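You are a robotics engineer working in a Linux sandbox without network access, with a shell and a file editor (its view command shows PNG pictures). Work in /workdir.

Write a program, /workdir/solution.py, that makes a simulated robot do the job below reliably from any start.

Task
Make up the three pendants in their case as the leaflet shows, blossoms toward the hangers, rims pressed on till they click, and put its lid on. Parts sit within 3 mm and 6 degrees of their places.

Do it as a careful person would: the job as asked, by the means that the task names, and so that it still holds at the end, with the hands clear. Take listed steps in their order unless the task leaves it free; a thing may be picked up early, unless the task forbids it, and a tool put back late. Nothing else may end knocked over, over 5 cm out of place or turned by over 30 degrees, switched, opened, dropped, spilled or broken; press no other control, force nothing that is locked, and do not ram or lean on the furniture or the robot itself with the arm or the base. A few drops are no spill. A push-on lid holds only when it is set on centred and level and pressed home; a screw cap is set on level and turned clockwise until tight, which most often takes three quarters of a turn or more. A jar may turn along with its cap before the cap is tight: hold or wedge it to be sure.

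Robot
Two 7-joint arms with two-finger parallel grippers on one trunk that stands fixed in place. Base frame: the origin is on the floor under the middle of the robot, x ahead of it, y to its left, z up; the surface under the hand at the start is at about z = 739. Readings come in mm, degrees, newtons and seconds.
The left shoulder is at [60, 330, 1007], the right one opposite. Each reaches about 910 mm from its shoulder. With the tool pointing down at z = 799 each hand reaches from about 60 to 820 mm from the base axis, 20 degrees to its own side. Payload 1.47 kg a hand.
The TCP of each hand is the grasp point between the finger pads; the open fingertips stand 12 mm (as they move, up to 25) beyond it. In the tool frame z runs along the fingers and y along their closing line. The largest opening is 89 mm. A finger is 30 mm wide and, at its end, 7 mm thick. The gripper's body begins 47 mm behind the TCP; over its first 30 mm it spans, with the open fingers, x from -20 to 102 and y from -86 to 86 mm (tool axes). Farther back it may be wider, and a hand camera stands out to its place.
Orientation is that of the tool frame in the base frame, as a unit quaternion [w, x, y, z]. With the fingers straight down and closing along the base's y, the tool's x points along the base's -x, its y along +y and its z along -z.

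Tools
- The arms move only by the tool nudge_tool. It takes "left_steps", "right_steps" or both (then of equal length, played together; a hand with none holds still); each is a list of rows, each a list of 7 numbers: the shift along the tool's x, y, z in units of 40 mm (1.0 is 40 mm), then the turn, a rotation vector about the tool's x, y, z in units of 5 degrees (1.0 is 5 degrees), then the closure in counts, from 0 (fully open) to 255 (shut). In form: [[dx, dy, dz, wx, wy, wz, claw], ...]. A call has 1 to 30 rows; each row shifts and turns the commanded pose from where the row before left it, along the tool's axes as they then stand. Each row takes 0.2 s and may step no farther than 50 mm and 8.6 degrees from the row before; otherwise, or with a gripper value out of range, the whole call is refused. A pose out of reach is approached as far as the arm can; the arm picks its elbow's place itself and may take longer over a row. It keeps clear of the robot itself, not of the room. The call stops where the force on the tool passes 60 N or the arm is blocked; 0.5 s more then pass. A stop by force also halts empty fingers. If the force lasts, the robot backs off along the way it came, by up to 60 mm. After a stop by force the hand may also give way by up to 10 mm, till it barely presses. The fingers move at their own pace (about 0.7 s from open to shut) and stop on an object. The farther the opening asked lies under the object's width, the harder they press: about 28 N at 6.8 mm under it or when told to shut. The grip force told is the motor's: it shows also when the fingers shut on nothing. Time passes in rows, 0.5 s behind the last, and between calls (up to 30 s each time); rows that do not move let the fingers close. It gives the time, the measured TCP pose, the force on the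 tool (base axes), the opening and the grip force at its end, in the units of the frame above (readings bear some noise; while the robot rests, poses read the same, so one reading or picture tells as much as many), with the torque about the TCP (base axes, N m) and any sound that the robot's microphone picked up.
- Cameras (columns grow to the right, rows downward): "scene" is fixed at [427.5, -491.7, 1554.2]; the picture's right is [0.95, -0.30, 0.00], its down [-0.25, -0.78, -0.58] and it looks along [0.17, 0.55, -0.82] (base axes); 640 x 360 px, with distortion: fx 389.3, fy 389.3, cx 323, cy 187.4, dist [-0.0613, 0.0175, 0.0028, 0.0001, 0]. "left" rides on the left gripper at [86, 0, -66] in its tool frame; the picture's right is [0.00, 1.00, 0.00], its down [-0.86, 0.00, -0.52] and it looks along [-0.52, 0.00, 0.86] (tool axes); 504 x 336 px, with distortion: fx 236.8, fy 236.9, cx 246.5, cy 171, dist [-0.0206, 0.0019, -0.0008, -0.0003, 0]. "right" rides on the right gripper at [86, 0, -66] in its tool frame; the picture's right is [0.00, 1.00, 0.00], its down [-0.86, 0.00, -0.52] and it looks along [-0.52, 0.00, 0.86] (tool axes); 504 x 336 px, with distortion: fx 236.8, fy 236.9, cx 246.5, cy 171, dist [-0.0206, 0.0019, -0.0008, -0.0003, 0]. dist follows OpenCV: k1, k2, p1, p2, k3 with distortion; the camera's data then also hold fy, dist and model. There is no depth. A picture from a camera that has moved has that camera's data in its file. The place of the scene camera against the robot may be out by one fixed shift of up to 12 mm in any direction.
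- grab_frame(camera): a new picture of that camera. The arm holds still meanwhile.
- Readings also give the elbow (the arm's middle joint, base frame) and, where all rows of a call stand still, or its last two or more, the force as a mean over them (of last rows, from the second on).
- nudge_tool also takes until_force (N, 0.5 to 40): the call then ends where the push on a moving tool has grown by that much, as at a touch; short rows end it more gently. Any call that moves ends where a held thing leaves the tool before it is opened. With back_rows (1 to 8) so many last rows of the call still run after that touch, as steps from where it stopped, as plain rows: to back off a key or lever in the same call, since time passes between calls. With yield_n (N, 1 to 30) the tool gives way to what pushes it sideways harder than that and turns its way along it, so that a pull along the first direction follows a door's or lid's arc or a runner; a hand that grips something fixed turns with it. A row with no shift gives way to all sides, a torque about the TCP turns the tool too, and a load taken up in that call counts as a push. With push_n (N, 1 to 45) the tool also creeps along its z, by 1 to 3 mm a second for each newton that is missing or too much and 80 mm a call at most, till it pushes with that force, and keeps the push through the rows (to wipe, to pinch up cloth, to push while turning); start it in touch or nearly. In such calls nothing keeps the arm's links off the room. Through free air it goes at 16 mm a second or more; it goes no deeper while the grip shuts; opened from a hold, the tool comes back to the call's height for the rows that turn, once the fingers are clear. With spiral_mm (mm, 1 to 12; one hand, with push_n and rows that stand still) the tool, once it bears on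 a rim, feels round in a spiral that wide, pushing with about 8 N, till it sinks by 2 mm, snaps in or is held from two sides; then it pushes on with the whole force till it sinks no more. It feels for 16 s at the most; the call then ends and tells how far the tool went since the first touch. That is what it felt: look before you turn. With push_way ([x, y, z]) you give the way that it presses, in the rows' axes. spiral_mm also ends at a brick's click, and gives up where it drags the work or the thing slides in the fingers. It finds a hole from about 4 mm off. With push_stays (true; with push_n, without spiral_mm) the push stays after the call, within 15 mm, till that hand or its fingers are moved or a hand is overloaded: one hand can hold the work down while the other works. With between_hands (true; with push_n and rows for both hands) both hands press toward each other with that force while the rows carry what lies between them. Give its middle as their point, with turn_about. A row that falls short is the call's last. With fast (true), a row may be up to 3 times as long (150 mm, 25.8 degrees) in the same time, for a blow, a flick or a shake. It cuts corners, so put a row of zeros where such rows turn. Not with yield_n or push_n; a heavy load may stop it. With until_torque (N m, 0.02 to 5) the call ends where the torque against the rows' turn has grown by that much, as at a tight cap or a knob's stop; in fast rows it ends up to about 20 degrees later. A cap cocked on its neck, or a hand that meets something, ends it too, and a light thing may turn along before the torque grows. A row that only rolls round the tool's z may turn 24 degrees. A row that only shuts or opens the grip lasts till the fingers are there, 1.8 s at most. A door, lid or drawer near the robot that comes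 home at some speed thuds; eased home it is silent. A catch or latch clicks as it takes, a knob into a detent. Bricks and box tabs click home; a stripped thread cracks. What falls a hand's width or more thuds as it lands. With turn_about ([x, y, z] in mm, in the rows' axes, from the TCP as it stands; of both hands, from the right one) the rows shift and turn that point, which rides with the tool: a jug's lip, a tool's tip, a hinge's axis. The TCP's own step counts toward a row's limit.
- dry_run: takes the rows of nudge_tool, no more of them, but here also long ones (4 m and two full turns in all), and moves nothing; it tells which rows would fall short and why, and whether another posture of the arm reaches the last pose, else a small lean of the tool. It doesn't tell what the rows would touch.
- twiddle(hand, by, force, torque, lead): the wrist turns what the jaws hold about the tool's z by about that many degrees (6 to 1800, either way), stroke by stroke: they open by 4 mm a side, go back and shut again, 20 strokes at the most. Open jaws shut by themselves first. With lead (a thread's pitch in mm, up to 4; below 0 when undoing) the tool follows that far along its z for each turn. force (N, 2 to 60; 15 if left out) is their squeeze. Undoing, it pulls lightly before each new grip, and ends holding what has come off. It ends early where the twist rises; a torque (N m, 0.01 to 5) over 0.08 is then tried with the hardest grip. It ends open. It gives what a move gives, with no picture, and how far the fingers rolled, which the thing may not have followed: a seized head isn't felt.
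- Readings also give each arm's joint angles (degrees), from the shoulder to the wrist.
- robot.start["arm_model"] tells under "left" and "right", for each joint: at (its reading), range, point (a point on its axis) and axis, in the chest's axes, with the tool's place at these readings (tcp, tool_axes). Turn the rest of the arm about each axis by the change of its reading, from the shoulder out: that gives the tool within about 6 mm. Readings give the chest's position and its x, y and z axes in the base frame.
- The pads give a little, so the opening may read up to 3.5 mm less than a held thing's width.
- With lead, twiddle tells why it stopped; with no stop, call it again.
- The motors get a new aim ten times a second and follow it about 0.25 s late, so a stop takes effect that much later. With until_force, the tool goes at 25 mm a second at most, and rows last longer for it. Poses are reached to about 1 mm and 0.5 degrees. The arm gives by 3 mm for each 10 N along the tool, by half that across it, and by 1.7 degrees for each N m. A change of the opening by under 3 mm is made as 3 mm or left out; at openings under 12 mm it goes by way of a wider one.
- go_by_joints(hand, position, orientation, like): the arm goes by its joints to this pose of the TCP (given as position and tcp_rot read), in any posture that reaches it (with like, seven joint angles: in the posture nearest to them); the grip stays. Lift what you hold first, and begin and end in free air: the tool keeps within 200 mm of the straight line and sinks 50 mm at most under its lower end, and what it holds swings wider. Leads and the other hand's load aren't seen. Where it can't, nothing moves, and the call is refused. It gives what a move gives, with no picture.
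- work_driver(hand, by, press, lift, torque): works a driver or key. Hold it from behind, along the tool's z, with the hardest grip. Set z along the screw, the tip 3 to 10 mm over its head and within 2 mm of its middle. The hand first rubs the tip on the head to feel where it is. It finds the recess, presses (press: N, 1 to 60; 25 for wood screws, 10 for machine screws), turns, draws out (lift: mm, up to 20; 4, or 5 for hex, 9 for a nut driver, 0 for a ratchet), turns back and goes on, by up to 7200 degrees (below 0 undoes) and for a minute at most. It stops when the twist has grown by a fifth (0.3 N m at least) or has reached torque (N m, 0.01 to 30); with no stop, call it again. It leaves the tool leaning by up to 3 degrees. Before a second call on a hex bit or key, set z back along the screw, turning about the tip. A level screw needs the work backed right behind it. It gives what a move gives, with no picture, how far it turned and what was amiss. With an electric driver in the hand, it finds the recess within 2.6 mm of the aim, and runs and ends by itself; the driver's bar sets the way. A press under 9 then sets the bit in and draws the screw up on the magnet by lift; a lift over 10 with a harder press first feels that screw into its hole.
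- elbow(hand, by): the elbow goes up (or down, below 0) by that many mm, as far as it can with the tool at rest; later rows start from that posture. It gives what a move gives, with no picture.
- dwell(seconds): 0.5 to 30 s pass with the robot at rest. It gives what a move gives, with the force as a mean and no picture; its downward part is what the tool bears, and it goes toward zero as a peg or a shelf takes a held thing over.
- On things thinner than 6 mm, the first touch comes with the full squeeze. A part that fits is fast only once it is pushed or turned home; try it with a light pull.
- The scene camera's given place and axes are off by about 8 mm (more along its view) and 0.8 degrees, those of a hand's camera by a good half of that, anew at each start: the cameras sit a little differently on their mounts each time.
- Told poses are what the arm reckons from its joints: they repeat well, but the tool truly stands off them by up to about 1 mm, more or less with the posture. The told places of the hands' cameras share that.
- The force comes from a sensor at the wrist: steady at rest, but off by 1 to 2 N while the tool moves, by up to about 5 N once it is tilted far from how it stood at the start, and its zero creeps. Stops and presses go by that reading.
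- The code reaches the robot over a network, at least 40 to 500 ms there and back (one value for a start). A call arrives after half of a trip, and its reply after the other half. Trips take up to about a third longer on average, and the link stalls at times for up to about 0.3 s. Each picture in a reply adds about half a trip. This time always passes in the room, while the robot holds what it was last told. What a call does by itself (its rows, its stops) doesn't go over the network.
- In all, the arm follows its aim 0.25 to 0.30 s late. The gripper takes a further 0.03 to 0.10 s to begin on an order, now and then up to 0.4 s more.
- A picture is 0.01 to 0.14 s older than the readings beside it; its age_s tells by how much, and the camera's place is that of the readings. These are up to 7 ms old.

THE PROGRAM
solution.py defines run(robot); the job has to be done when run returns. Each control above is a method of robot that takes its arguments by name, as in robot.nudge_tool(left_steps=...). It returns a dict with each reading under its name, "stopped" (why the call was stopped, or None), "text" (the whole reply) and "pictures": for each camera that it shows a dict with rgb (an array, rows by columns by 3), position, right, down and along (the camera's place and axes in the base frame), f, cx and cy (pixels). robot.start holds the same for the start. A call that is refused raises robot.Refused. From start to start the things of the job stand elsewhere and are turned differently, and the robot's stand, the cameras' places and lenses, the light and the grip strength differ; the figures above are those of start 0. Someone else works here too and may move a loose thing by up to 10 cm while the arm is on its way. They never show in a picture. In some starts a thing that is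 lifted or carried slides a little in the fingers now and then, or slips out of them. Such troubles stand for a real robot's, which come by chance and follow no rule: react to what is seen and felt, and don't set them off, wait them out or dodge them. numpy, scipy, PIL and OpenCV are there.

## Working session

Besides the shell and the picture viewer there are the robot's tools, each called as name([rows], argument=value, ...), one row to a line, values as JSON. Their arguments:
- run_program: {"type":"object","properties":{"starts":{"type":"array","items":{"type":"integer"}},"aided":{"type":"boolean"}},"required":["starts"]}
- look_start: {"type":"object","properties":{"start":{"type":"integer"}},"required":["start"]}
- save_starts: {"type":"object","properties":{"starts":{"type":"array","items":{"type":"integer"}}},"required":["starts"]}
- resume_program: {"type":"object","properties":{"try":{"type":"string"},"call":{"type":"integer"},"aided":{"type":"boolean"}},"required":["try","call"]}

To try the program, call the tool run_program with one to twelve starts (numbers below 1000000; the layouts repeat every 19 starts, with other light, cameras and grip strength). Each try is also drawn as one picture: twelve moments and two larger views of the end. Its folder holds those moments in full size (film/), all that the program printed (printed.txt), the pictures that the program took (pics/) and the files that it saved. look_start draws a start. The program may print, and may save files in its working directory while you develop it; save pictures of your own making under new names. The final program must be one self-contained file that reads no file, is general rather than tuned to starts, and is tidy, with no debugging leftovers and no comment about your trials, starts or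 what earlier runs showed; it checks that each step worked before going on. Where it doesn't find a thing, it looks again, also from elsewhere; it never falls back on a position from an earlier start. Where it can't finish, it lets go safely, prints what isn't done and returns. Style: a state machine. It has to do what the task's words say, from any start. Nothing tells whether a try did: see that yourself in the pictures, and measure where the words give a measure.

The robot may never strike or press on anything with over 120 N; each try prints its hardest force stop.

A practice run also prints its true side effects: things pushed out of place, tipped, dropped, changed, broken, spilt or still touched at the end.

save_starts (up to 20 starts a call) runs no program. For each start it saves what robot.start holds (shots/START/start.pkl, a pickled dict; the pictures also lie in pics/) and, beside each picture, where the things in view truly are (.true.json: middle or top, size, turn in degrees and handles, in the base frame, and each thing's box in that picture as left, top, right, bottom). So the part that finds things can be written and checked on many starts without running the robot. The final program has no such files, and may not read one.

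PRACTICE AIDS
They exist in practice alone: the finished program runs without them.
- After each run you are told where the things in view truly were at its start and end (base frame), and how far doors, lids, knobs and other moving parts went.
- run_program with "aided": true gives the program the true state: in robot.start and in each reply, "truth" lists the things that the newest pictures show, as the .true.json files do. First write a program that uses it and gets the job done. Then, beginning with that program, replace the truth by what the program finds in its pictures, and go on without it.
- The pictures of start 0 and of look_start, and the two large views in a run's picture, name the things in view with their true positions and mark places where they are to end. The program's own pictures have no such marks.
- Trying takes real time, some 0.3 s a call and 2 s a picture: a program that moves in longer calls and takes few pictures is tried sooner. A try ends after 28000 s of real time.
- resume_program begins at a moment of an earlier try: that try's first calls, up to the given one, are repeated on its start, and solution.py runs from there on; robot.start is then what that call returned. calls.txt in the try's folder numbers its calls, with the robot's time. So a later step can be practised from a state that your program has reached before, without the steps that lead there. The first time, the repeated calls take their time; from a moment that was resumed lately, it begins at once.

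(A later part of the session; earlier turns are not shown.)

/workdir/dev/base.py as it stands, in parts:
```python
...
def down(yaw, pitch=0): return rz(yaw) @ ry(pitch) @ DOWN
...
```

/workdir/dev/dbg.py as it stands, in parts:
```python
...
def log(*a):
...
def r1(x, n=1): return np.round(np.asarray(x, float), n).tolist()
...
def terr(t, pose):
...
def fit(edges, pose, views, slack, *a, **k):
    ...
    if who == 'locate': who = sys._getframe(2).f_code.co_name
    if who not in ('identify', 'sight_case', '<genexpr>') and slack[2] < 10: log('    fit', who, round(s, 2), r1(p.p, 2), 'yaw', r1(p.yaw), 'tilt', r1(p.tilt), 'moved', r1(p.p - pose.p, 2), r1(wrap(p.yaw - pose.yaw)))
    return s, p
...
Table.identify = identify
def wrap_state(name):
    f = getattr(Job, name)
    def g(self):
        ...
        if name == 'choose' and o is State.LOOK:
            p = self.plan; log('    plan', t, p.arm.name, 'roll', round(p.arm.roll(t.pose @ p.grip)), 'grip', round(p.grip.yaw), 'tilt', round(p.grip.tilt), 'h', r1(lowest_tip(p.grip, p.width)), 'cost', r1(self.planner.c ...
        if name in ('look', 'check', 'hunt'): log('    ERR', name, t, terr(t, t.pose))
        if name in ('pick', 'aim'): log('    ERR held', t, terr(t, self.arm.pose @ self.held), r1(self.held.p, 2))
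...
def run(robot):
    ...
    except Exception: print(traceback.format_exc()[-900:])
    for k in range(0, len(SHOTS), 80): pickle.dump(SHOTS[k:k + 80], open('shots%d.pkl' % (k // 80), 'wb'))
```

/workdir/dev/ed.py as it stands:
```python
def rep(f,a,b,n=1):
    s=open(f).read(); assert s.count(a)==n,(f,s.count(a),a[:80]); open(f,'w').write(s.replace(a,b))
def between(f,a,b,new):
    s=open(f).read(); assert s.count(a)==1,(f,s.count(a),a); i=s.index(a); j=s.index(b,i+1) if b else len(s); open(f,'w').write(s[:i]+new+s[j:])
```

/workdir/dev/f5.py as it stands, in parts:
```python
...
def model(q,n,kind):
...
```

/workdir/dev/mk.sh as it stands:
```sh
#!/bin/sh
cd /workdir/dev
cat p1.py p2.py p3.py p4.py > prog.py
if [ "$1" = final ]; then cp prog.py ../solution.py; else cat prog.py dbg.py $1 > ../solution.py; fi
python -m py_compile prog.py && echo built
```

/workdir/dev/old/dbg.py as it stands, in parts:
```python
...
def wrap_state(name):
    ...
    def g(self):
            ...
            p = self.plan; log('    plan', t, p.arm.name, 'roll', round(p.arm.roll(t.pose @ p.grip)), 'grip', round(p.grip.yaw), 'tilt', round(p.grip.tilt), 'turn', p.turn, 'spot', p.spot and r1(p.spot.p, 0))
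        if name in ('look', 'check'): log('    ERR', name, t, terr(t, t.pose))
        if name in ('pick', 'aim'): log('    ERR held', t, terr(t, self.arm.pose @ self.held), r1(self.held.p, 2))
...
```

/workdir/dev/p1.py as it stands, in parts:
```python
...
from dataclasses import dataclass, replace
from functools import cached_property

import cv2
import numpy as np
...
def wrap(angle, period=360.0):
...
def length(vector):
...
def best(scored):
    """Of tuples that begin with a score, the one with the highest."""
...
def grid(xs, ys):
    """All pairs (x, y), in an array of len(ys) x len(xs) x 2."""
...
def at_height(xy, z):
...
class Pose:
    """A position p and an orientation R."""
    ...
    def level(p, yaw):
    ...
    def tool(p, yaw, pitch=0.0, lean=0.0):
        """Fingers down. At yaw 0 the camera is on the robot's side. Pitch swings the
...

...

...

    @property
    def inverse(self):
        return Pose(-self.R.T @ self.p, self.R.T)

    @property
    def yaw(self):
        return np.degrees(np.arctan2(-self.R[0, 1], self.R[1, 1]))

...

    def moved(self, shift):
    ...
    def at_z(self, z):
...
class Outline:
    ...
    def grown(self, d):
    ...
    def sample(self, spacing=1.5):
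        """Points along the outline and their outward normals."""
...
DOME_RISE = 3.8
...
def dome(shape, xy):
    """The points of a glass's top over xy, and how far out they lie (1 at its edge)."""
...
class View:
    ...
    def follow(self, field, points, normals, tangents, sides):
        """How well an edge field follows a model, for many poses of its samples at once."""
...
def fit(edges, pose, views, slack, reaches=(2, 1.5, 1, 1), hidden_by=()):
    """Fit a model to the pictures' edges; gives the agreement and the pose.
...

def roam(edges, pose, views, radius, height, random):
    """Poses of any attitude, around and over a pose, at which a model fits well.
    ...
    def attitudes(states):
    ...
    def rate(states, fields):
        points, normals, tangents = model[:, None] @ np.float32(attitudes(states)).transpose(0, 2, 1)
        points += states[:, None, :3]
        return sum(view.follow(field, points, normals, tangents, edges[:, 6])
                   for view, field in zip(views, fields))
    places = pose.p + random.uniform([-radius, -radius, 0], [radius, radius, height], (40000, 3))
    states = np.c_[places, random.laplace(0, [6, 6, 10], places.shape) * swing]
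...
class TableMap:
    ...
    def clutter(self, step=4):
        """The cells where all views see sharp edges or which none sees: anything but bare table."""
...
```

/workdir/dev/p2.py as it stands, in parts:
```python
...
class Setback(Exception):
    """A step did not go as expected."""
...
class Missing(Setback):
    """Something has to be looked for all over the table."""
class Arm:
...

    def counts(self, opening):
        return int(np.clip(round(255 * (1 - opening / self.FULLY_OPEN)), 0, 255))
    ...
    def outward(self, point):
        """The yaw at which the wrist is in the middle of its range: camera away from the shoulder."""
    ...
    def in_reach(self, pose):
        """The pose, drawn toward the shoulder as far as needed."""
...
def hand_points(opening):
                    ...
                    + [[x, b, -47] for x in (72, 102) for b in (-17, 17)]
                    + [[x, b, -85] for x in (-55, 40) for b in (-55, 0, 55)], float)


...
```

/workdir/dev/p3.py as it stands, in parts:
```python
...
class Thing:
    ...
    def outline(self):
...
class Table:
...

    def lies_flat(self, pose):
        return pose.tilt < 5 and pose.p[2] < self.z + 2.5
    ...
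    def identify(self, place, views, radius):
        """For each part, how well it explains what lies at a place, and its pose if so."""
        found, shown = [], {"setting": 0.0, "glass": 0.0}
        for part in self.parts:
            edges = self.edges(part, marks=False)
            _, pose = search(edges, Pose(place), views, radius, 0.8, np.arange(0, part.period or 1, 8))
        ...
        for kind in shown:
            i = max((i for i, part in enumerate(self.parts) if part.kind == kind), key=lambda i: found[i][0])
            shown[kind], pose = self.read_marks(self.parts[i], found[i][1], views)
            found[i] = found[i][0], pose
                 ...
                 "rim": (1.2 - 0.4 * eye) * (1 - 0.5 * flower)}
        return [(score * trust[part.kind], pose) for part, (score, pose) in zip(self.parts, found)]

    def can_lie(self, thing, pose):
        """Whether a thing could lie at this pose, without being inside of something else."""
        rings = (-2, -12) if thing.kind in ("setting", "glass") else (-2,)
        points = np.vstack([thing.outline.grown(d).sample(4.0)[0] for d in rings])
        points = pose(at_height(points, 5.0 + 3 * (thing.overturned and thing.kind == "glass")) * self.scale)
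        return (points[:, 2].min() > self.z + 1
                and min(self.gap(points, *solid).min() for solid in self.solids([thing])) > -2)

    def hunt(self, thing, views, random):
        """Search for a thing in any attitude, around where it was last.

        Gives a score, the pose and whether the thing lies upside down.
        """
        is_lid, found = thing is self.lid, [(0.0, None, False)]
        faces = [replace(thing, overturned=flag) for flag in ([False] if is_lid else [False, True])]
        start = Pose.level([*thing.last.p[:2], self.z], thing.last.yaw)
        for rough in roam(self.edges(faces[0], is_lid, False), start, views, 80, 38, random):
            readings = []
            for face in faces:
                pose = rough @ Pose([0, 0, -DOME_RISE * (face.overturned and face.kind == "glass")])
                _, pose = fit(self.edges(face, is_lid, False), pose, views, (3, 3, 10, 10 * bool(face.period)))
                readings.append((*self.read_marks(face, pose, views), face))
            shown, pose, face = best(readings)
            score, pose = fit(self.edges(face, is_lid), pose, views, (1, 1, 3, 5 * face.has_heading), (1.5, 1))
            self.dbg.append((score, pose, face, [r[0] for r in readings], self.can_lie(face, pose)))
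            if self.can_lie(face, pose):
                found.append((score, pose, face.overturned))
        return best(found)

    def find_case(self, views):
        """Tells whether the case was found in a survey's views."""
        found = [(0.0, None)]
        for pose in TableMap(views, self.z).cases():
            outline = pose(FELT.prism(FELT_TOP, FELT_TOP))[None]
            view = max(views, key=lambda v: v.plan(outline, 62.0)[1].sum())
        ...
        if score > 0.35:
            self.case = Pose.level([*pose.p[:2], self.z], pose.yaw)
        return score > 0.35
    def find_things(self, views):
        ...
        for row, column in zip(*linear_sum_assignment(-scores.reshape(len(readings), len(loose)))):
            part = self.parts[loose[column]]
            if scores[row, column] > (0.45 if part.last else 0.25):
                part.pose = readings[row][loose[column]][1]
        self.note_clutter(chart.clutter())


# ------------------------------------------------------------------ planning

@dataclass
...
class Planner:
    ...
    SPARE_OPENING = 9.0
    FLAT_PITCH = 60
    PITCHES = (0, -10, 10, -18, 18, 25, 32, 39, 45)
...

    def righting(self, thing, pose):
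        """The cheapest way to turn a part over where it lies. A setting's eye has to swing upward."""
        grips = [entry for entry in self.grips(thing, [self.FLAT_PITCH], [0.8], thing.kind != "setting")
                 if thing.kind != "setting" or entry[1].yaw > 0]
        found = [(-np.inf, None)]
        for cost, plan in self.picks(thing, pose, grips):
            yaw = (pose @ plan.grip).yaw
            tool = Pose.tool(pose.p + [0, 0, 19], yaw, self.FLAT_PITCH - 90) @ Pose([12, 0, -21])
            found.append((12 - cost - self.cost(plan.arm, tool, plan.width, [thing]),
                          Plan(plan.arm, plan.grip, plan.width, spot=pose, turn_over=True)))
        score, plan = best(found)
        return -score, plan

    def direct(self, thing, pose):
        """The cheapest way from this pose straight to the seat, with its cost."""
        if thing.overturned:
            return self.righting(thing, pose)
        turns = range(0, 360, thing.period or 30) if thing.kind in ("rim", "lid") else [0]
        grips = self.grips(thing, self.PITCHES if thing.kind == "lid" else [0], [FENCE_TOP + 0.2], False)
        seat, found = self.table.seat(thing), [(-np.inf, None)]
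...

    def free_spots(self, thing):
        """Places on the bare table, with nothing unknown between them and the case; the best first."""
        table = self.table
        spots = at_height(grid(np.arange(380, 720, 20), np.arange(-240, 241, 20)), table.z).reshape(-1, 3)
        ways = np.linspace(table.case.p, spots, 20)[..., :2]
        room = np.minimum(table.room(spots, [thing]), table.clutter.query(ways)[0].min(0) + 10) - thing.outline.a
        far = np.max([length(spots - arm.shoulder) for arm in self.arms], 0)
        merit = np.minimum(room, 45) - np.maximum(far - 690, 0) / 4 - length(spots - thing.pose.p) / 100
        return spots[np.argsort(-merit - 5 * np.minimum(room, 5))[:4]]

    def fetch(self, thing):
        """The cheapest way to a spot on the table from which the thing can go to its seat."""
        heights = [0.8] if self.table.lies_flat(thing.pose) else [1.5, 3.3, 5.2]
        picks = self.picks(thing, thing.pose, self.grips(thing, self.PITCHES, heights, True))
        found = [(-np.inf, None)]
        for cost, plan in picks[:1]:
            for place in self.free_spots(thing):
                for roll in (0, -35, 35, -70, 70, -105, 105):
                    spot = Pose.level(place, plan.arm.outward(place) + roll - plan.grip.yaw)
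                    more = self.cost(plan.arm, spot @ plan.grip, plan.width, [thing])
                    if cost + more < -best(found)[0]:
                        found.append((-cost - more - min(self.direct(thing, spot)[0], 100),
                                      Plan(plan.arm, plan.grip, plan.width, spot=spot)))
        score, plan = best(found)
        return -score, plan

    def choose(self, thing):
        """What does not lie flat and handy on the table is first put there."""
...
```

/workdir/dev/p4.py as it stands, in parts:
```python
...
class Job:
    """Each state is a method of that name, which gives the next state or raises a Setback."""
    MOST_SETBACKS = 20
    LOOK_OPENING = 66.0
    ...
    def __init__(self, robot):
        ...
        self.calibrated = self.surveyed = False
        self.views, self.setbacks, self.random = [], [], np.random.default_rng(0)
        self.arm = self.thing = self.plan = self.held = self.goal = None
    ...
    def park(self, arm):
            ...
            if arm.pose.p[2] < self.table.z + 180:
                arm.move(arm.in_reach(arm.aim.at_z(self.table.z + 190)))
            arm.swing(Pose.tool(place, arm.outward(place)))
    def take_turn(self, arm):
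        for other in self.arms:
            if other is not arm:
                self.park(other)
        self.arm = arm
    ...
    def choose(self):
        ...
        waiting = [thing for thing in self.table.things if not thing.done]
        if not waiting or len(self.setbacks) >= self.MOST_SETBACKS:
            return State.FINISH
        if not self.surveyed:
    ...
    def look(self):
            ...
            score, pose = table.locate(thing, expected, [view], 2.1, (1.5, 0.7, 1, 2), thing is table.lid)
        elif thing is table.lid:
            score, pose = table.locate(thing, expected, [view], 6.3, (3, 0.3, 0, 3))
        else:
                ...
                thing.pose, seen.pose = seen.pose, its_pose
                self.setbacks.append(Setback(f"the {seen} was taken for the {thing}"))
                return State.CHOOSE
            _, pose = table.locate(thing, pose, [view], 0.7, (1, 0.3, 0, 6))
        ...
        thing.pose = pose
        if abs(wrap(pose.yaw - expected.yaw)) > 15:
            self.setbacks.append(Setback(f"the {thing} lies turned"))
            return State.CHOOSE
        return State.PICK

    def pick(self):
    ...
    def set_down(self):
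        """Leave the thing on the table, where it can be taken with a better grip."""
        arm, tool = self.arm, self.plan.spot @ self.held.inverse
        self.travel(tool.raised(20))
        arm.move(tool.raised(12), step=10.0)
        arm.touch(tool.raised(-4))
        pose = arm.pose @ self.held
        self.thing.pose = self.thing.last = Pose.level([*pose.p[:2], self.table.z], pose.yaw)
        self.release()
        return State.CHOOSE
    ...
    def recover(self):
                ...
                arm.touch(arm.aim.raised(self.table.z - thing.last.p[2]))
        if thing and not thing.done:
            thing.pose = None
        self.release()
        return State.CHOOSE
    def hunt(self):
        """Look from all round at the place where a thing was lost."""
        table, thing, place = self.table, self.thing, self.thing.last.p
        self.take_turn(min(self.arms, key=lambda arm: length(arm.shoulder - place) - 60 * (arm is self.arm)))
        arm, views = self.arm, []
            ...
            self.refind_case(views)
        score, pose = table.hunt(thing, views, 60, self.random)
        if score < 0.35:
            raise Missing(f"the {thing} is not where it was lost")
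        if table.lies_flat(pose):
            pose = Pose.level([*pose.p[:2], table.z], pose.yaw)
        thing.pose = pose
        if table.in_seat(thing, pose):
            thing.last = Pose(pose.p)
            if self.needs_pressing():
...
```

```bash
cd /workdir/dev && python - <<'E'
from ed import *
rep('p1.py','''        points, normals, tangents = model[:, None] @ np.float32(attitudes(states)).transpose(0, 2, 1)
        points += states[:, None, :3]
        return sum(view.follow(field, points, normals, tangents, edges[:, 6])
                   for view, field in zip(views, fields))
''','''        turns = np.float32(attitudes(states))
        points, normals, tangents = model[:, None] @ turns.transpose(0, 2, 1)
        points += states[:, None, :3]
        return credit(turns) * sum(view.follow(field, points, normals, tangents, edges[:, 6])
                                   for view, field in zip(views, fields))
''')
rep('p1.py','''def roam(''','''def credit(attitude):
    """Seen edge on, a ring fits any straight edge, so such a fit counts for less."""
    return 0.7 + 0.3 * attitude[..., 2, 2]


def roam(''')
between('p3.py','    def can_lie','    def find_case','''    def can_lie(self, thing, pose):
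        """Whether a thing could lie at this pose: on something, and not inside of it."""
        rings = (0, -6, -12) if thing.kind in ("setting", "glass") else (0, -2)
        xy = np.vstack([thing.outline.grown(d).sample(3.0)[0] for d in rings])

        def gap(height):
            points = pose(at_height(xy, height) * self.scale)
            return min(points[:, 2].min() - self.z - 2,
                       *(self.gap(points, *solid).min() for solid in self.solids([thing])))
        return gap(0.0) < 3.5 and gap(5.0 + thing.wall_bottom) > -1.5

    def read_face(self, thing, rough, views, flat):
        """Fit a thing with either face up. Gives a score, the pose and whether it lies upside down."""
        is_lid, readings = thing is self.lid, []
        give = (0.3, 0) if flat else (3, 10)
        for overturned in [False] if is_lid else [False, True]:
            face = replace(thing, overturned=overturned)
            pose = self.on_table(rough) if flat else rough @ Pose([0, 0, -face.wall_bottom])
            _, pose = fit(self.edges(face, is_lid, False), pose, views, (3, *give, 10 * bool(face.period)))
            readings.append((*self.read_marks(face, pose, views), face))
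        _, pose, face = best(readings)
        score, pose = fit(self.edges(face, is_lid), pose, views, (1, *give, 5 * face.has_heading), (1.5, 1))
        score *= credit(pose.R) * (0.87 if face.overturned else 1) * (1.1 if flat else 1)
        self.dbg.append((score, pose, face, [r[0] for r in readings], self.can_lie(face, pose)))
        return score * self.can_lie(face, pose), pose, face.overturned

    def hunt(self, thing, views, random):
        """Search for a thing in any attitude, around where it was last; gives what read_face gives."""
        edges = self.edges(replace(thing, overturned=False), thing is self.lid, False)
        poses = roam(edges, self.on_table(thing.last), views, 80, 38, random)
        return best([self.read_face(thing, pose, views, False) for pose in poses]
                    + [self.read_face(thing, pose, views, True) for pose in poses if pose.p[2] < self.z + 8])

''')
rep('p3.py','''    def lies_flat(self''','''    def on_table(self, pose):
        return Pose.level([*pose.p[:2], self.z], pose.yaw)

    def lies_flat(self''')
rep('p3.py','self.case = Pose.level([*pose.p[:2], self.z], pose.yaw)','self.case = self.on_table(pose)')
rep('p3.py','''    @property
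    def period(self''','''    @property
    def wall_bottom(self):
        """An overturned glass rests on its dome."""
        return DOME_RISE if self.overturned and self.kind == "glass" else 0.0

    @property
    def period(self''')
between('p3.py','    def righting','    def direct','''    def righting(self, thing, pose):
        """The cheapest way to turn a part over where it lies.

        The arm needs it well out and straight ahead of the hand; a setting's eye has to swing upward.
        """
        found = [(-np.inf, None)]
        for _, grip, width in self.grips(thing, [self.LOW_PITCH], [0.8], thing.kind != "setting"):
            first = pose @ grip
            second = Pose.tool(pose.p + [0, 0, 19], first.yaw, self.LOW_PITCH - 90) @ Pose([12, 0, -21])
            for arm in self.arms:
                aside = abs(wrap(first.yaw - arm.outward(pose.p)))
                far_out = length((pose.p - arm.shoulder)[:2]) > 500 + aside * 1.5
                if far_out and aside < 70 and (thing.kind != "setting" or grip.yaw > 0):
                    cost = sum(self.cost(arm, tool, width, [thing]) for tool in (first, second))
                    found.append((-cost, Plan(arm, grip, width, spot=pose, turn_over=True)))
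        score, plan = best(found)
        return -score, plan

''')
rep('p3.py','FLAT_PITCH','LOW_PITCH'); rep('p4.py','FLAT_PITCH','LOW_PITCH')
between('p3.py','    def free_spots','    def choose','''    def free_spots(self, thing):
        """Places on the bare table, with nothing unknown between them and the case, and their costs."""
        table = self.table
        spots = at_height(grid(np.arange(380, 720, 25), np.arange(-300, 301, 25)), table.z).reshape(-1, 3)
        ways = np.linspace(table.case.p, spots, 20)[..., :2]
        room = np.minimum(table.room(spots, [thing]), table.clutter.query(ways)[0].min(0)) - thing.outline.a
        costs = np.maximum(45 - room, 0) / 4 + 3 * np.maximum(12 - room, 0) + length(spots - thing.pose.p) / 60
        return [(costs[i], spots[i]) for i in np.argsort(costs)[:100]]

    def fetch(self, thing):
        """The cheapest way to a spot on the table from which the thing can go on."""
        heights = [0.8] if self.table.lies_flat(thing.pose) else [1.5, 3.3, 5.2]
        picks = self.picks(thing, thing.pose, self.grips(thing, self.PITCHES, heights, True))
        found = [(-np.inf, None)]
        for (cost, plan), (price, place) in product(picks[:1], self.free_spots(thing)):
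            for roll in (0, -35, 35, -70, 70, -105, 105, -140, 140):
                spot = Pose.level(place, plan.arm.outward(place) + roll - plan.grip.yaw)
                total = cost + price
                if total + 3 < -best(found)[0]:
                    total += self.cost(plan.arm, spot @ plan.grip, plan.width, [thing])
                if total + 3 < -best(found)[0]:
                    total += min(self.direct(thing, spot)[0], 100 - abs(roll) / 10)
                    found.append((-total, Plan(plan.arm, plan.grip, plan.width, spot=spot)))
        score, plan = best(found)
        return -score, plan

''')
rep('p1.py','from functools import cached_property\n','from functools import cached_property\nfrom itertools import product\n')
rep('p2.py','''for b in (-55, 0, 55)], float)''','''for b in (-55, 0, 55)]
                    + [[-60, b, -135] for b in (-40, 0, 40)], float)''')
rep('p2.py','''    def counts(self''','''    @property
    def contorted(self):
        """Whether the arm has drifted far from its plain elbow-up posture."""
        return (np.abs(self.readings[self.name + "_joint angles"][::2]) > [100, 55, 90, 168]).any()

    def counts(self''')
rep('p4.py','''            if other is not arm:
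''','''            if other is not arm or arm.contorted:
''')
rep('p4.py','arm.move(arm.in_reach(arm.aim.at_z(self.table.z + 190)))','arm.move(arm.in_reach(arm.aim.at_z(self.table.z + 190)), leeway=60.0)')
rep('p4.py','''                self.setbacks.append(Setback(f"the {seen} was taken for the {thing}"))
''','')
rep('p4.py','''        if abs(wrap(pose.yaw - expected.yaw)) > 15:
            self.setbacks.append(Setback(f"the {thing} lies turned"))
            return State.CHOOSE
        return State.PICK
''','''        return State.PICK if abs(wrap(pose.yaw - expected.yaw)) < 15 else State.CHOOSE
''')
rep('p4.py','''        if not waiting or len(self.setbacks) >= self.MOST_SETBACKS:
''','''        self.rounds += 1
        if not waiting or len(self.setbacks) >= self.MOST_SETBACKS or self.rounds > self.MOST_ROUNDS:
''')
rep('p4.py','MOST_SETBACKS = 20','MOST_SETBACKS, MOST_ROUNDS = 24, 120')
rep('p4.py','self.views, self.setbacks, self.random = [], [], np.random.default_rng(0)','self.views, self.setbacks, self.rounds, self.random = [], [], 0, np.random.default_rng(0)')
rep('p4.py','''        elif thing is table.lid:
            score, pose = table.locate(thing, expected, [view], 6.3, (3, 0.3, 0, 3))''','''        elif thing is table.lid or thing.overturned:
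            score, pose = table.locate(thing, expected, [view], 6.3, (3, 0.3, 0, 4))''')
rep('p4.py','''        pose = arm.pose @ self.held
        self.thing.pose = self.thing.last = Pose.level([*pose.p[:2], self.table.z], pose.yaw)
''','''        thing.last = table.on_table(arm.pose @ self.held)
        thing.pose = thing.last if table.lies_flat(thing.pose) and not thing.overturned else None
''')
rep('p4.py','''        arm, tool = self.arm, self.plan.spot @ self.held.inverse
''','''        table, thing, arm, tool = self.table, self.thing, self.arm, self.plan.spot @ self.held.inverse
''')
rep('p4.py','''        score, pose = table.hunt(thing, views, 60, self.random)
        if score < 0.35:
            raise Missing(f"the {thing} is not where it was lost")
        if table.lies_flat(pose):
            pose = Pose.level([*pose.p[:2], table.z], pose.yaw)
        thing.pose = pose
        if table.in_seat(thing, pose):
''','''        score, pose, overturned = table.hunt(thing, views, self.random)
        last_resort = self.setbacks and isinstance(self.setbacks[-1], Missing)
        if score < (0.3 if last_resort else 0.4):
            raise Missing(f"the {thing} is not where it was lost")
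        thing.pose, thing.overturned = table.on_table(pose) if table.lies_flat(pose) else pose, overturned
        if table.in_seat(thing, pose) and not overturned:
''')
rep('p4.py','''        if thing and not thing.done:
            thing.pose = None
''','''        if thing and not thing.done:
            thing.pose, thing.overturned = None, False
''')
rep('dbg.py','def wrap_state','Table.dbg = []\ndef wrap_state')
rep('dbg.py',"if who not in ('identify', 'sight_case', '<genexpr>') and slack[2] < 10:","if who not in ('identify', 'sight_case', '<genexpr>', 'read_face'):")
rep('dbg.py','def wrap_state',"""_th = Table.hunt
def thunt(self, t, *a):
    o = _th(self, t, *a); log('    SCORE hunt', round(o[0], 2), 'over' * o[2], terr(t, o[1])); return o
Table.hunt = thunt
def wrap_state""")
rep('dbg.py',"if name in ('look', 'check', 'hunt'):","if name in ('look', 'check'):")
rep('dbg.py',"'spot', p.spot and r1(p.spot.p, 0))","'spot', p.spot and r1(p.spot.p, 0), 'FLIP' * p.turn_over)")
E
./mk.sh; export OMP_NUM_THREADS=1 OPENBLAS_NUM_THREADS=1; python ht.py 011_start11 011_start12 013_start15 | cut -d'|' -f1-3
sed -e 's/        try:/        t.overturned=t.kind!="lid"\n        try:/' -e "s/            o.append('%s%s %s%.0f'.*/            o.append('%s%s %s %.0f %.0f'%(t.form[:1],t.kind[0],p.turn_over*'here',length(p.spot.p-t.pose.p) if p.spot else 0,j.planner.direct(t,p.spot or t.pose)[0]))/" t8.py > t10.py; python t10.py
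```

```text
built
11:35  oval setting   t5   *54 m60/51 h22 t6 | X30v m24/45 h-3 t61 | X30v m31/43 h-4 t61 
11:40  oval setting   t0   *56 m61/46 h21 t2 | X29 m4/1 h22 t27 | X28v m29/44 h-2 t62 
11:47  round setting  t7   *52 m52/28 h24 t7 | X42 m51/32 h23 t11 | X26v m34/51 h27 t65 
11:55  square setting t12  *51 m53/26 h23 t13 | X30v m31/44 h-1 t77 | X28v m31/39 h-1 t77 
11:73  round glass    t0   *59 m100/15 h26 t1 | X36v m0/15 h19 t9 | X32v m0/15 h18 t12 
11:80  square glass   t180 *60v m0/15 h-1 t0 | X45v m0/15 h14 t7 | X34v m0/15 h13 t34 
11:88  oval glass     t0   *76 m94/15 h0 t0 | X52v m0/15 h18 t11 | X52 m34/15 h29 t16 
11:115 square glass   t180 *63v m0/15 h-1 t0 | X39v m0/15 h7 t76 | X38v m0/15 h2 t73 
11:143 square glass   t180 *62v m0/15 h-1 t0 | X37v m0/15 h5 t77 | X35v m2/15 h6 t78 
12:35  oval setting   t24  *49 m45/36 h10 t23 | X36v m41/58 h2 t74 | X29 m1/1 h22 t23 
12:48  round setting  t6   *50 m59/33 h23 t3 | X44 m23/15 h24 t13 | X29v m30/53 h28 t67 
12:53  round setting  t4   *60 m66/48 h24 t3 | X45 m40/26 h23 t18 | X28v m38/55 h19 t74 
12:66  square setting t7   *49 m50/23 h23 t5 | X28v m35/44 h-2 t81 | X28v m33/44 h-9 t80 
12:84  round glass    t5   *60 m100/15 h24 t4 | X46v m0/15 h15 t3 | X38v m0/15 h20 t5 
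12:92  square glass   t0   *70 m100/15 h0 t0 | X43v m0/15 h15 t4 | X36v m0/15 h19 t3 
12:116 oval glass     t0   *67 m92/15 h22 t1 | X48v m0/15 h17 t8 | X38v m0/15 h16 t17 
15:33  oval setting   t0   *60 m46/38 h0 t0 | *X45v m45/46 h-3 t8 | X36 m2/1 h2 t13 
15:39  round setting  t90  X41 m64/62 h43 t62 | X41 m63/62 h30 t60 | X37v m55/59 h28 t61 
15:44  square setting t168 *51v m28/47 h0 t0 | X28v m23/43 h-14 t76 | X25 m2/0 h-0 t0 
15:49  oval glass     t0   *63v m0/15 h-1 t0 | 52v m0/15 h-1 t0 | X50v m0/15 h-6 t7 
15:54  round glass    t0   *60v m0/15 h-0 t0 | X29v m0/15 h0 t0 | X27v m0/15 h-4 t17 
15:59  square glass   t0   *60v m0/15 h-2 t0 | X31v m0/15 h1 t76 | X31v m0/15 h1 t76 
15:64  oval rim       t0   *56 m40/22 h-0 t0 | X47 m40/36 h-5 t25 | X45 m40/35 h-0 t0 
15:69  round rim      t0   *54 m40/14 h-0 t0 | X37 m40/33 h-9 t19 | X31v m40/53 h41 t46 
15:74  square rim     t0   *57v m40/57 h-0 t0 | X34v m40/52 h1 t74 | X31v m40/55 h-2 t78 
3.262005443572998
0 os  23 6 | rs  138 5 | ss  219 6 | og  8 4 | rg  121 4 | sg  61 4 | or  157 5 | rr  71 4 | sr  148 4 | l  0 3 16.2
1 os  58 4 | rs  121 6 | ss  209 5 | og  27 5 | rg here 0 7 | sg  61 5 | or  103 4 | rr  101 5 | sr  52 4 | l  0 4 9.8
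2 os  226 4 | rs  336 5 | ss  353 4 | og here 0 5 | rg here 0 5 | sg  243 5 | or  498 4 | rr  244 6 | sr  53 4 | l  0 0 11.8
3 os  41 6 | rs  104 8 | ss  166 6 | og  25 5 | rg here 0 6 | sg  140 4 | or  164 4 | rr here 0 8 | sr  110 4 | l  0 2 5.5
4 os  218 6 | rs  166 4 | ss  124 4 | og  84 4 | rg here 0 9 | sg here 0 5 | or  83 4 | rr here 0 6 | sr  219 4 | l  0 3 6.2
5 os  261 4 | rs  23 6 | ss  334 6 | og  66 4 | rg  129 4 | sg  69 5 | or  131 5 | rr here 0 8 | sr  167 5 | l  0 6 9.7
6 os  130 6 | rs  125 5 | ss  327 6 | og  177 5 | rg  31 5 | sg  137 5 | or  92 8 | rr here 0 5 | sr here 0 5 | l  0 2 9.0
7 os  19 5 | rs  134 4 | ss  276 7 | og  59 4 | rg here 0 6 | sg  64 4 | or here 0 8 | rr  225 5 | sr  42 5 | l  0 4 10.7
8 os  342 6 | rs  347 6 | ss  234 5 | og  86 4 | rg  65 5 | sg  162 5 | or  55 5 | rr  59 4 | sr  28 5 | l  0 7 16.0
9 os  234 5 | rs  353 5 | ss  184 5 | og  56 5 | rg here 0 5 | sg  72 5 | or  108 4 | rr  115 4 | sr  69 5 | l  0 6 11.5
10 os  180 6 | rs  79 6 | ss  121 5 | og  37 4 | rg  14 4 | sg here 0 8 | or  193 4 | rr here 0 7 | sr  133 4 | l  0 9 8.1
11 os  369 7 | rs  115 4 | ss  323 5 | og  45 5 | rg  48 6 | sg  26 4 | or  69 4 | rr  192 5 | sr  86 5 | l  0 5 16.0
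12 os  4 4 | rs  210 6 | ss  111 5 | og  79 4 | rg  205 5 | sg  92 5 | or  75 5 | rr here 0 6 | sr  16 4 | l  0 4 7.1
13 os  345 6 | rs  89 5 | ss  57 7 | og  120 5 | rg  219 5 | sg  23 4 | or  184 5 | rr  50 4 | sr  132 5 | l  0 5 17.9
14 os  85 5 | rs  116 5 | ss  123 5 | og  110 4 | rg  286 5 | sg  87 4 | or  150 4 | rr here 0 7 | sr  112 4 | l  0 5 12.1
15 os  15 6 | rs  30 5 | ss here 0 10 | og  190 4 | rg here 0 7 | sg  78 5 | or  43 5 | rr  148 4 | sr  156 4 | l  0 4 9.6
16 os  185 6 | rs  315 6 | ss  30 5 | og  53 4 | rg  90 6 | sg  29 4 | or  75 4 | rr  121 4 | sr  144 4 | l  0 4 10.2
17 os  28 6 | rs  146 5 | ss  223 6 | og  13 5 | rg  82 5 | sg  135 4 | or  88 4 | rr here 0 6 | sr  153 4 | l  0 2 8.0
18 os  234 6 | rs  51 4 | ss  243 4 | og  153 5 | rg  132 5 | sg  120 4 | or  33 5 | rr here 0 7 | sr  148 4 | l  0 5 10.4
```

```bash
cd /workdir/dev && python - <<'E'
from ed import *
rep('p3.py','''        found, shown = [], {"setting": 0.0, "glass": 0.0}
        for part in self.parts:
''','''        parts = [replace(part, overturned=False) for part in self.parts]
        found, shown = [], {"setting": 0.0, "glass": 0.0}
        for part in parts:
''')
rep('p3.py','''for i, part in enumerate(self.parts) if part.kind == kind)''','''for i, part in enumerate(parts) if part.kind == kind)''')
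rep('p3.py','self.read_marks(self.parts[i], found','self.read_marks(parts[i], found')
rep('p3.py','in zip(self.parts, found)]','in zip(parts, found)]')
rep('p3.py','''            part = self.parts[loose[column]]
            if scores[row, column] > (0.45 if part.last else 0.25):
                part.pose = readings[row][loose[column]][1]
        self.note_clutter(chart.clutter())
''','''            part = self.parts[loose[column]]
            if scores[row, column] > (0.45 if part.last else 0.25):
                part.pose = readings[row][loose[column]][1]
        self.note_clutter(chart.clutter())
        for part in self.parts:
            if part.pose and part.last and not part.done:  # it may have fallen on its other face
                part.pose, part.last = None, part.pose
''')
rep('p3.py','''    def hunt(self, thing, views, random):
        """Search for a thing in any attitude, around where it was last; gives what read_face gives."""''','''    def hunt(self, thing, around, views, random):
        """Search for a thing in any attitude around a pose; gives what read_face gives."""''')
rep('p3.py','self.on_table(thing.last), views','self.on_table(around), views')
rep('p4.py','thing.pose, thing.overturned = None, False','thing.pose = None')
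rep('p4.py','''        table, thing, place = self.table, self.thing, self.thing.last.p
''','''        table, thing = self.table, self.thing
        around = thing.last.moved(at_height(self.random.uniform(-35, 35, 2), 0) * min(self.vain_hunts, 3))
        place = around.p
''')
rep('p4.py','''table.hunt(thing, views, self.random)
        last_resort = self.setbacks and isinstance(self.setbacks[-1], Missing)
        if score < (0.3 if last_resort else 0.4):
''','''table.hunt(thing, around, views, self.random)
        if score < (0.3 if self.vain_hunts else 0.38):
            self.vain_hunts += 1
''')
rep('p4.py','''        thing.pose, thing.overturned = table.on''','''        self.vain_hunts = 0
        thing.pose, thing.overturned = table.on''')
rep('p4.py','self.views, self.setbacks, self.rounds, self.random = [], [], 0, np.random.default_rng(0)','self.views, self.setbacks, self.random = [], [], np.random.default_rng(0)\n        self.rounds = self.vain_hunts = 0')
rep('dbg.py',"pickle.dump(SHOTS[k:k + 80]","pickle.dump(SHOTS[k:k + 80]")
E
./mk.sh inject.py
```

```text
built
```

run_program(starts=[11,12,16,17], aided=true)

```text
start 11: the program ran to its end; ended at 1361 s after 635 calls; force stops 0; side effects: none; picture: runs/014_start11/film.png
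truly, at the start (base frame, mm): pendant case middle [499.0, 64.0, 759.0], turned 5.0 degrees; oval brass setting middle [530.0, 315.0, 750.0], turned -127.0 degrees; oval picture glass middle [574.0, -108.0, 752.0], turned -161.0 degrees; round brass setting middle [486.0, -107.0, 750.0], turned 26.0 degrees; round picture glass middle [440.0, 208.0, 752.0], turned 98.0 degrees; square brass setting middle [726.0, 154.0, 750.0], turned 176.0 degrees; square picture glass middle [580.0, 242.0, 752.0], turned 27.0 degrees; glazed case lid middle [733.0, -13.0, 770.0], turned -85.0 degrees; oval bronze rim middle [624.0, -226.0, 751.0], turned 176.0 degrees; round bronze rim middle [752.0, -214.0, 751.0], turned -102.0 degrees; square bronze rim middle [660.0, 332.0, 751.0], turned 159.0 degrees; purple painted pane middle [529.0, -400.0, 794.0], turned -92.0 degrees; blue painted pane middle [569.0, -402.0, 794.0], turned -92.0 degrees; red painted pane middle [608.0, -403.0, 794.0], turned -92.0 degrees; pane rack middle [589.0, -402.0, 758.0], turned -92.0 degrees; yellow painted pane middle [648.0, -405.0, 794.0], turned -92.0 degrees
truly, at the end (base frame, mm): pendant case middle [505.0, 64.0, 759.0], turned 5.0 degrees; oval brass setting middle [437.0, 59.0, 772.0], turned 5.0 degrees; oval picture glass middle [574.0, -108.0, 752.0], turned -161.0 degrees; round brass setting middle [505.0, 66.0, 772.0], turned 5.0 degrees; round picture glass middle [505.0, 60.0, 777.0], turned 25.0 degrees; square brass setting middle [572.0, 70.0, 772.0], turned 5.0 degrees; square picture glass middle [580.0, 242.0, 752.0], turned 27.0 degrees; glazed case lid middle [733.0, -13.0, 770.0], turned -85.0 degrees; oval bronze rim middle [624.0, -226.0, 751.0], turned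 176.0 degrees; round bronze rim middle [752.0, -214.0, 751.0], turned -102.0 degrees; square bronze rim middle [660.0, 332.0, 751.0], turned 159.0 degrees; purple painted pane middle [529.0, -400.0, 794.0], turned -92.0 degrees; blue painted pane middle [569.0, -402.0, 794.0], turned -92.0 degrees; red painted pane middle [608.0, -403.0, 794.0], turned -92.0 degrees; pane rack middle [589.0, -402.0, 758.0], turned -92.0 degrees; lantern base middle [587.0, -567.0, 808.0], turned -92.0 degrees
truly, parts that move: brown carton back bottom flap turns from 90 (shut) to 0 (open) degrees: 0 at the start, 0 to 0 on the way, 0 at the end; brown carton back wall turns from 90 (shut) to 0 (open) degrees: 178 at the start, 178 to 178 on the way, 178 at the end; brown carton right bottom flap turns from 90 (shut) to 0 (open) degrees: -0 at the start, -0 to -0 on the way, -0 at the end
insert: injected
pick: something slipped out of the right hand
insert: injected
insert: injected
aim: something slipped out of the left hand
insert: injected
pick: the fingers did not close on the round glass
pick: the fingers did not close on the round glass
pick: the fingers did not close on the round glass
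pick: the fingers did not close on the round glass
pick: the fingers did not close on the round glass
pick: the fingers did not close on the round glass
pick: the fingers did not close on the round glass
pick: the fingers did not close on the round glass
pick: the fingers did not close on the round glass
pick: the fingers did not close on the round glass
pick: the fingers did not close on the round glass
pick: the fingers did not close on the round glass
pick: the fingers did not close on the round glass
pick: the fingers did not close on the round glass
pick: the fingers did not close on the round glass
pick: the fingers did not close on the round glass
pick: something slipped out of the left hand
pick: the fingers did not close on the round glass
Not done: oval glass, round glass, square glass, oval rim, round rim, square rim, lid

start 12: the program ran to its end; ended at 1177 s after 588 calls; force stops 0; side effects: none; picture: runs/014_start12/film.png
truly, at the start (base frame, mm): pendant case middle [577.0, 4.0, 760.0], turned 98.0 degrees; oval brass setting middle [401.0, -50.0, 751.0], turned 57.0 degrees; oval picture glass middle [368.0, -153.0, 753.0], turned 17.0 degrees; round brass setting middle [480.0, -158.0, 751.0], turned -116.0 degrees; round picture glass middle [732.0, -122.0, 753.0], turned 66.0 degrees; square brass setting middle [673.0, 251.0, 751.0], turned 52.0 degrees; square picture glass middle [605.0, 186.0, 753.0], turned 140.0 degrees; glazed case lid middle [766.0, 153.0, 770.0], turned 81.0 degrees; oval bronze rim middle [629.0, -184.0, 751.0], turned -99.0 degrees; round bronze rim middle [645.0, -257.0, 751.0], turned -84.0 degrees; square bronze rim middle [539.0, 198.0, 751.0], turned -37.0 degrees; purple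 painted pane middle [516.0, -457.0, 797.0], turned -94.0 degrees; blue painted pane middle [558.0, -460.0, 797.0], turned -94.0 degrees; red painted pane middle [599.0, -463.0, 797.0], turned -94.0 degrees; pane rack middle [579.0, -462.0, 760.0], turned -94.0 degrees; yellow painted pane middle [641.0, -466.0, 797.0], turned -94.0 degrees
truly, at the end (base frame, mm): pendant case middle [579.0, 3.0, 760.0], turned 99.0 degrees; oval brass setting middle [588.0, -64.0, 772.0], turned 100.0 degrees; oval picture glass middle [594.0, -63.0, 778.0], turned 100.0 degrees; round brass setting middle [578.0, 2.0, 772.0], turned 99.0 degrees; round picture glass middle [585.0, 2.0, 778.0], turned 99.0 degrees; square brass setting middle [567.0, 69.0, 772.0], turned 99.0 degrees; square picture glass middle [573.0, 70.0, 778.0], turned 99.0 degrees; glazed case lid middle [579.0, 2.0, 786.0], turned 99.0 degrees; oval bronze rim middle [594.0, -63.0, 777.0], turned -80.0 degrees; round bronze rim middle [584.0, 3.0, 777.0], turned -46.0 degrees; square bronze rim middle [573.0, 70.0, 777.0], turned 9.0 degrees; purple painted pane middle [516.0, -457.0, 797.0], turned -94.0 degrees; blue painted pane middle [558.0, -460.0, 797.0], turned -94.0 degrees; red painted pane middle [599.0, -463.0, 797.0], turned -94.0 degrees; pane rack middle [579.0, -462.0, 760.0], turned -94.0 degrees; yellow painted pane middle [641.0, -466.0, 797.0], turned -94.0 degrees
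truly, parts that move: brown carton right bottom flap turns from 90 (shut) to 0 (open) degrees: -0 at the start, -0 to -0 on the way, -0 at the end
insert: injected
pick: the fingers did not close on the oval setting
insert: injected
insert: injected
insert: injected
insert: injected
insert: injected
check: the oval glass does not seem to sit in its place
pick: the fingers did not close on the oval glass
insert: injected
insert: injected
insert: injected
insert: injected
The pendants are made up and the lid is on.

start 16: the program ran to its end; ended at 2060 s after 1046 calls; force stops 0; side effects: none; picture: runs/014_start16/film.png
truly, at the start (base frame, mm): pendant case middle [480.0, -144.0, 755.0], turned -130.0 degrees; oval brass setting middle [613.0, 101.0, 746.0], turned -143.0 degrees; oval picture glass middle [582.0, -353.0, 748.0], turned -62.0 degrees; round brass setting middle [316.0, -206.0, 746.0], turned 61.0 degrees; round picture glass middle [713.0, -210.0, 748.0], turned -106.0 degrees; square brass setting middle [521.0, 149.0, 746.0], turned 150.0 degrees; square picture glass middle [458.0, 69.0, 748.0], turned 62.0 degrees; glazed case lid middle [733.0, -28.0, 766.0], turned 88.0 degrees; oval bronze rim middle [641.0, -256.0, 747.0], turned -86.0 degrees; round bronze rim middle [488.0, -379.0, 747.0], turned 20.0 degrees; square bronze rim middle [699.0, 175.0, 747.0], turned -167.0 degrees; purple painted pane middle [525.0, -562.0, 790.0], turned -91.0 degrees; blue painted pane middle [565.0, -563.0, 790.0], turned -91.0 degrees; red painted pane middle [605.0, -563.0, 790.0], turned -91.0 degrees; red tape gun middle [600.0, 354.0, 771.0], turned 4.0 degrees; pane rack middle [585.0, -563.0, 754.0], turned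 -91.0 degrees
truly, at the end (base frame, mm): pendant case middle [480.0, -144.0, 755.0], turned -130.0 degrees; oval brass setting middle [526.0, -91.0, 768.0], turned -130.0 degrees; oval picture glass middle [521.0, -87.0, 774.0], turned -129.0 degrees; round brass setting middle [480.0, -145.0, 768.0], turned -129.0 degrees; round picture glass middle [475.0, -140.0, 774.0], turned -130.0 degrees; square brass setting middle [435.0, -198.0, 768.0], turned -130.0 degrees; square picture glass middle [430.0, -194.0, 774.0], turned -130.0 degrees; glazed case lid middle [733.0, -28.0, 766.0], turned 88.0 degrees; oval bronze rim middle [606.0, 0.0, 747.0], turned -122.0 degrees; round bronze rim middle [468.0, -140.0, 776.0], turned 72.0 degrees; square bronze rim middle [641.0, 51.0, 747.0], turned -164.0 degrees; purple painted pane middle [525.0, -562.0, 790.0], turned -91.0 degrees; brown carton back bottom flap middle [481.0, 569.0, 753.0], turned to 0.0 degrees (shut 90.0, open 0.0); blue painted pane middle [565.0, -563.0, 790.0], turned -91.0 degrees; brown carton right wall middle [569.0, 537.0, 746.0], turned to 2.0 degrees (shut 90.0, open 0.0); brown carton back wall middle [570.0, 568.0, 753.0], turned to 178.0 degrees (shut 90.0, open 0.0)
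truly, parts that move: brown carton right bottom flap turns from 90 (shut) to 0 (open) degrees: -0 at the start, -0 to -0 on the way, -0 at the end; brown carton back bottom flap turns from 90 (shut) to 0 (open) degrees: 0 at the start, 0 to 0 on the way, 0 at the end; brown carton right wall turns from 90 (shut) to 0 (open) degrees: 2 at the start, 2 to 2 on the way, 2 at the end; brown carton back wall turns from 90 (shut) to 0 (open) degrees: 178 at the start, 178 to 178 on the way, 178 at the end; brown carton right top flap turns from 90 (shut) to 0 (open) degrees: -0 at the start, -0 to -0 on the way, -0 at the end; brown carton back top flap turns from 90 (shut) to 0 (open) degrees: 0 at the start, 0 to 0 on the way, 0 at the end; brown carton left bottom flap turns from 90 (shut) to 0 (open) degrees: 0 at the start, 0 to 0 on the way, 0 at the end
insert: injected
insert: injected
insert: injected
insert: injected
aim: something slipped out of the right hand
aim: something slipped out of the right hand
insert: injected
insert: injected
aim: something slipped out of the left hand
insert: injected
hunt: the oval rim is not where it was lost
hunt: the oval rim is not where it was lost
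insert: injected
hunt: the round rim is not where it was lost
hunt: the round rim is not where it was lost
hunt: the round rim is not where it was lost
hunt: the round rim is not where it was lost
hunt: the round rim is not where it was lost
hunt: the round rim is not where it was lost
hunt: the round rim is not where it was lost
hunt: the round rim is not where it was lost
hunt: the round rim is not where it was lost
hunt: the round rim is not where it was lost
hunt: the round rim is not where it was lost
Not done: oval rim, round rim, square rim, lid

start 17: the program ran to its end; ended at 1735 s after 731 calls; force stops 0; side effects: none; picture: runs/014_start17/film.png
truly, at the start (base frame, mm): pendant case middle [567.0, -2.0, 754.0], turned -81.0 degrees; oval brass setting middle [582.0, 202.0, 745.0], turned -142.0 degrees; oval picture glass middle [443.0, -25.0, 747.0], turned 87.0 degrees; round brass setting middle [434.0, -144.0, 745.0], turned 146.0 degrees; round picture glass middle [335.0, 7.0, 747.0], turned 179.0 degrees; square brass setting middle [399.0, 127.0, 745.0], turned -36.0 degrees; square picture glass middle [715.0, 291.0, 747.0], turned 125.0 degrees; glazed case lid middle [711.0, -57.0, 765.0], turned 95.0 degrees; oval bronze rim middle [493.0, -312.0, 746.0], turned -83.0 degrees; round bronze rim middle [612.0, -330.0, 746.0], turned -86.0 degrees; square bronze rim middle [708.0, 172.0, 746.0], turned 84.0 degrees; red tape gun middle [560.0, 441.0, 770.0], turned 11.0 degrees; purple painted pane middle [596.0, -478.0, 790.0], turned -84.0 degrees
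truly, at the end (base frame, mm): pendant case middle [567.0, -2.0, 754.0], turned -81.0 degrees; oval brass setting middle [558.0, 66.0, 767.0], turned -81.0 degrees; oval picture glass middle [552.0, 65.0, 772.0], turned -80.0 degrees; round brass setting middle [569.0, -1.0, 767.0], turned -82.0 degrees; round picture glass middle [562.0, -2.0, 772.0], turned -80.0 degrees; square brass setting middle [579.0, -69.0, 767.0], turned -81.0 degrees; square picture glass middle [572.0, -70.0, 772.0], turned -81.0 degrees; glazed case lid middle [568.0, -3.0, 780.0], turned 99.0 degrees; oval bronze rim middle [552.0, 65.0, 772.0], turned -81.0 degrees; round bronze rim middle [562.0, -2.0, 772.0], turned -50.0 degrees; square bronze rim middle [573.0, -70.0, 772.0], turned 99.0 degrees; brown carton back bottom flap middle [415.0, 639.0, 752.0], turned to 0.0 degrees (shut 90.0, open 0.0); purple painted pane middle [596.0, -478.0, 790.0], turned -84.0 degrees; red tape gun middle [560.0, 441.0, 770.0], turned 11.0 degrees; brown carton back wall middle [503.0, 649.0, 752.0], turned to 178.0 degrees (shut 90.0, open 0.0); blue painted pane middle [636.0, -473.0, 790.0], turned -84.0 degrees
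truly, parts that move: brown carton right bottom flap turns from 90 (shut) to 0 (open) degrees: -0 at the start, -0 to -0 on the way, -0 at the end; brown carton back bottom flap turns from 90 (shut) to 0 (open) degrees: 0 at the start, 0 to 0 on the way, 0 at the end; brown carton right wall turns from 90 (shut) to 0 (open) degrees: 2 at the start, 2 to 2 on the way, 2 at the end; brown carton back wall turns from 90 (shut) to 0 (open) degrees: 178 at the start, 178 to 178 on the way, 178 at the end; brown carton right top flap turns from 90 (shut) to 0 (open) degrees: -0 at the start, -0 to -0 on the way, -0 at the end; brown carton back top flap turns from 90 (shut) to 0 (open) degrees: 0 at the start, 0 to 0 on the way, 0 at the end
insert: injected
insert: injected
insert: injected
insert: injected
pick: the fingers did not close on the round glass
pick: the fingers did not close on the round glass
pick: the fingers did not close on the round glass
insert: injected
look: the oval glass is not where it was
insert: injected
insert: injected
insert: injected
insert: injected
insert: injected
check: the lid does not seem to sit in its place
The pendants are made up and the lid is on.
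```

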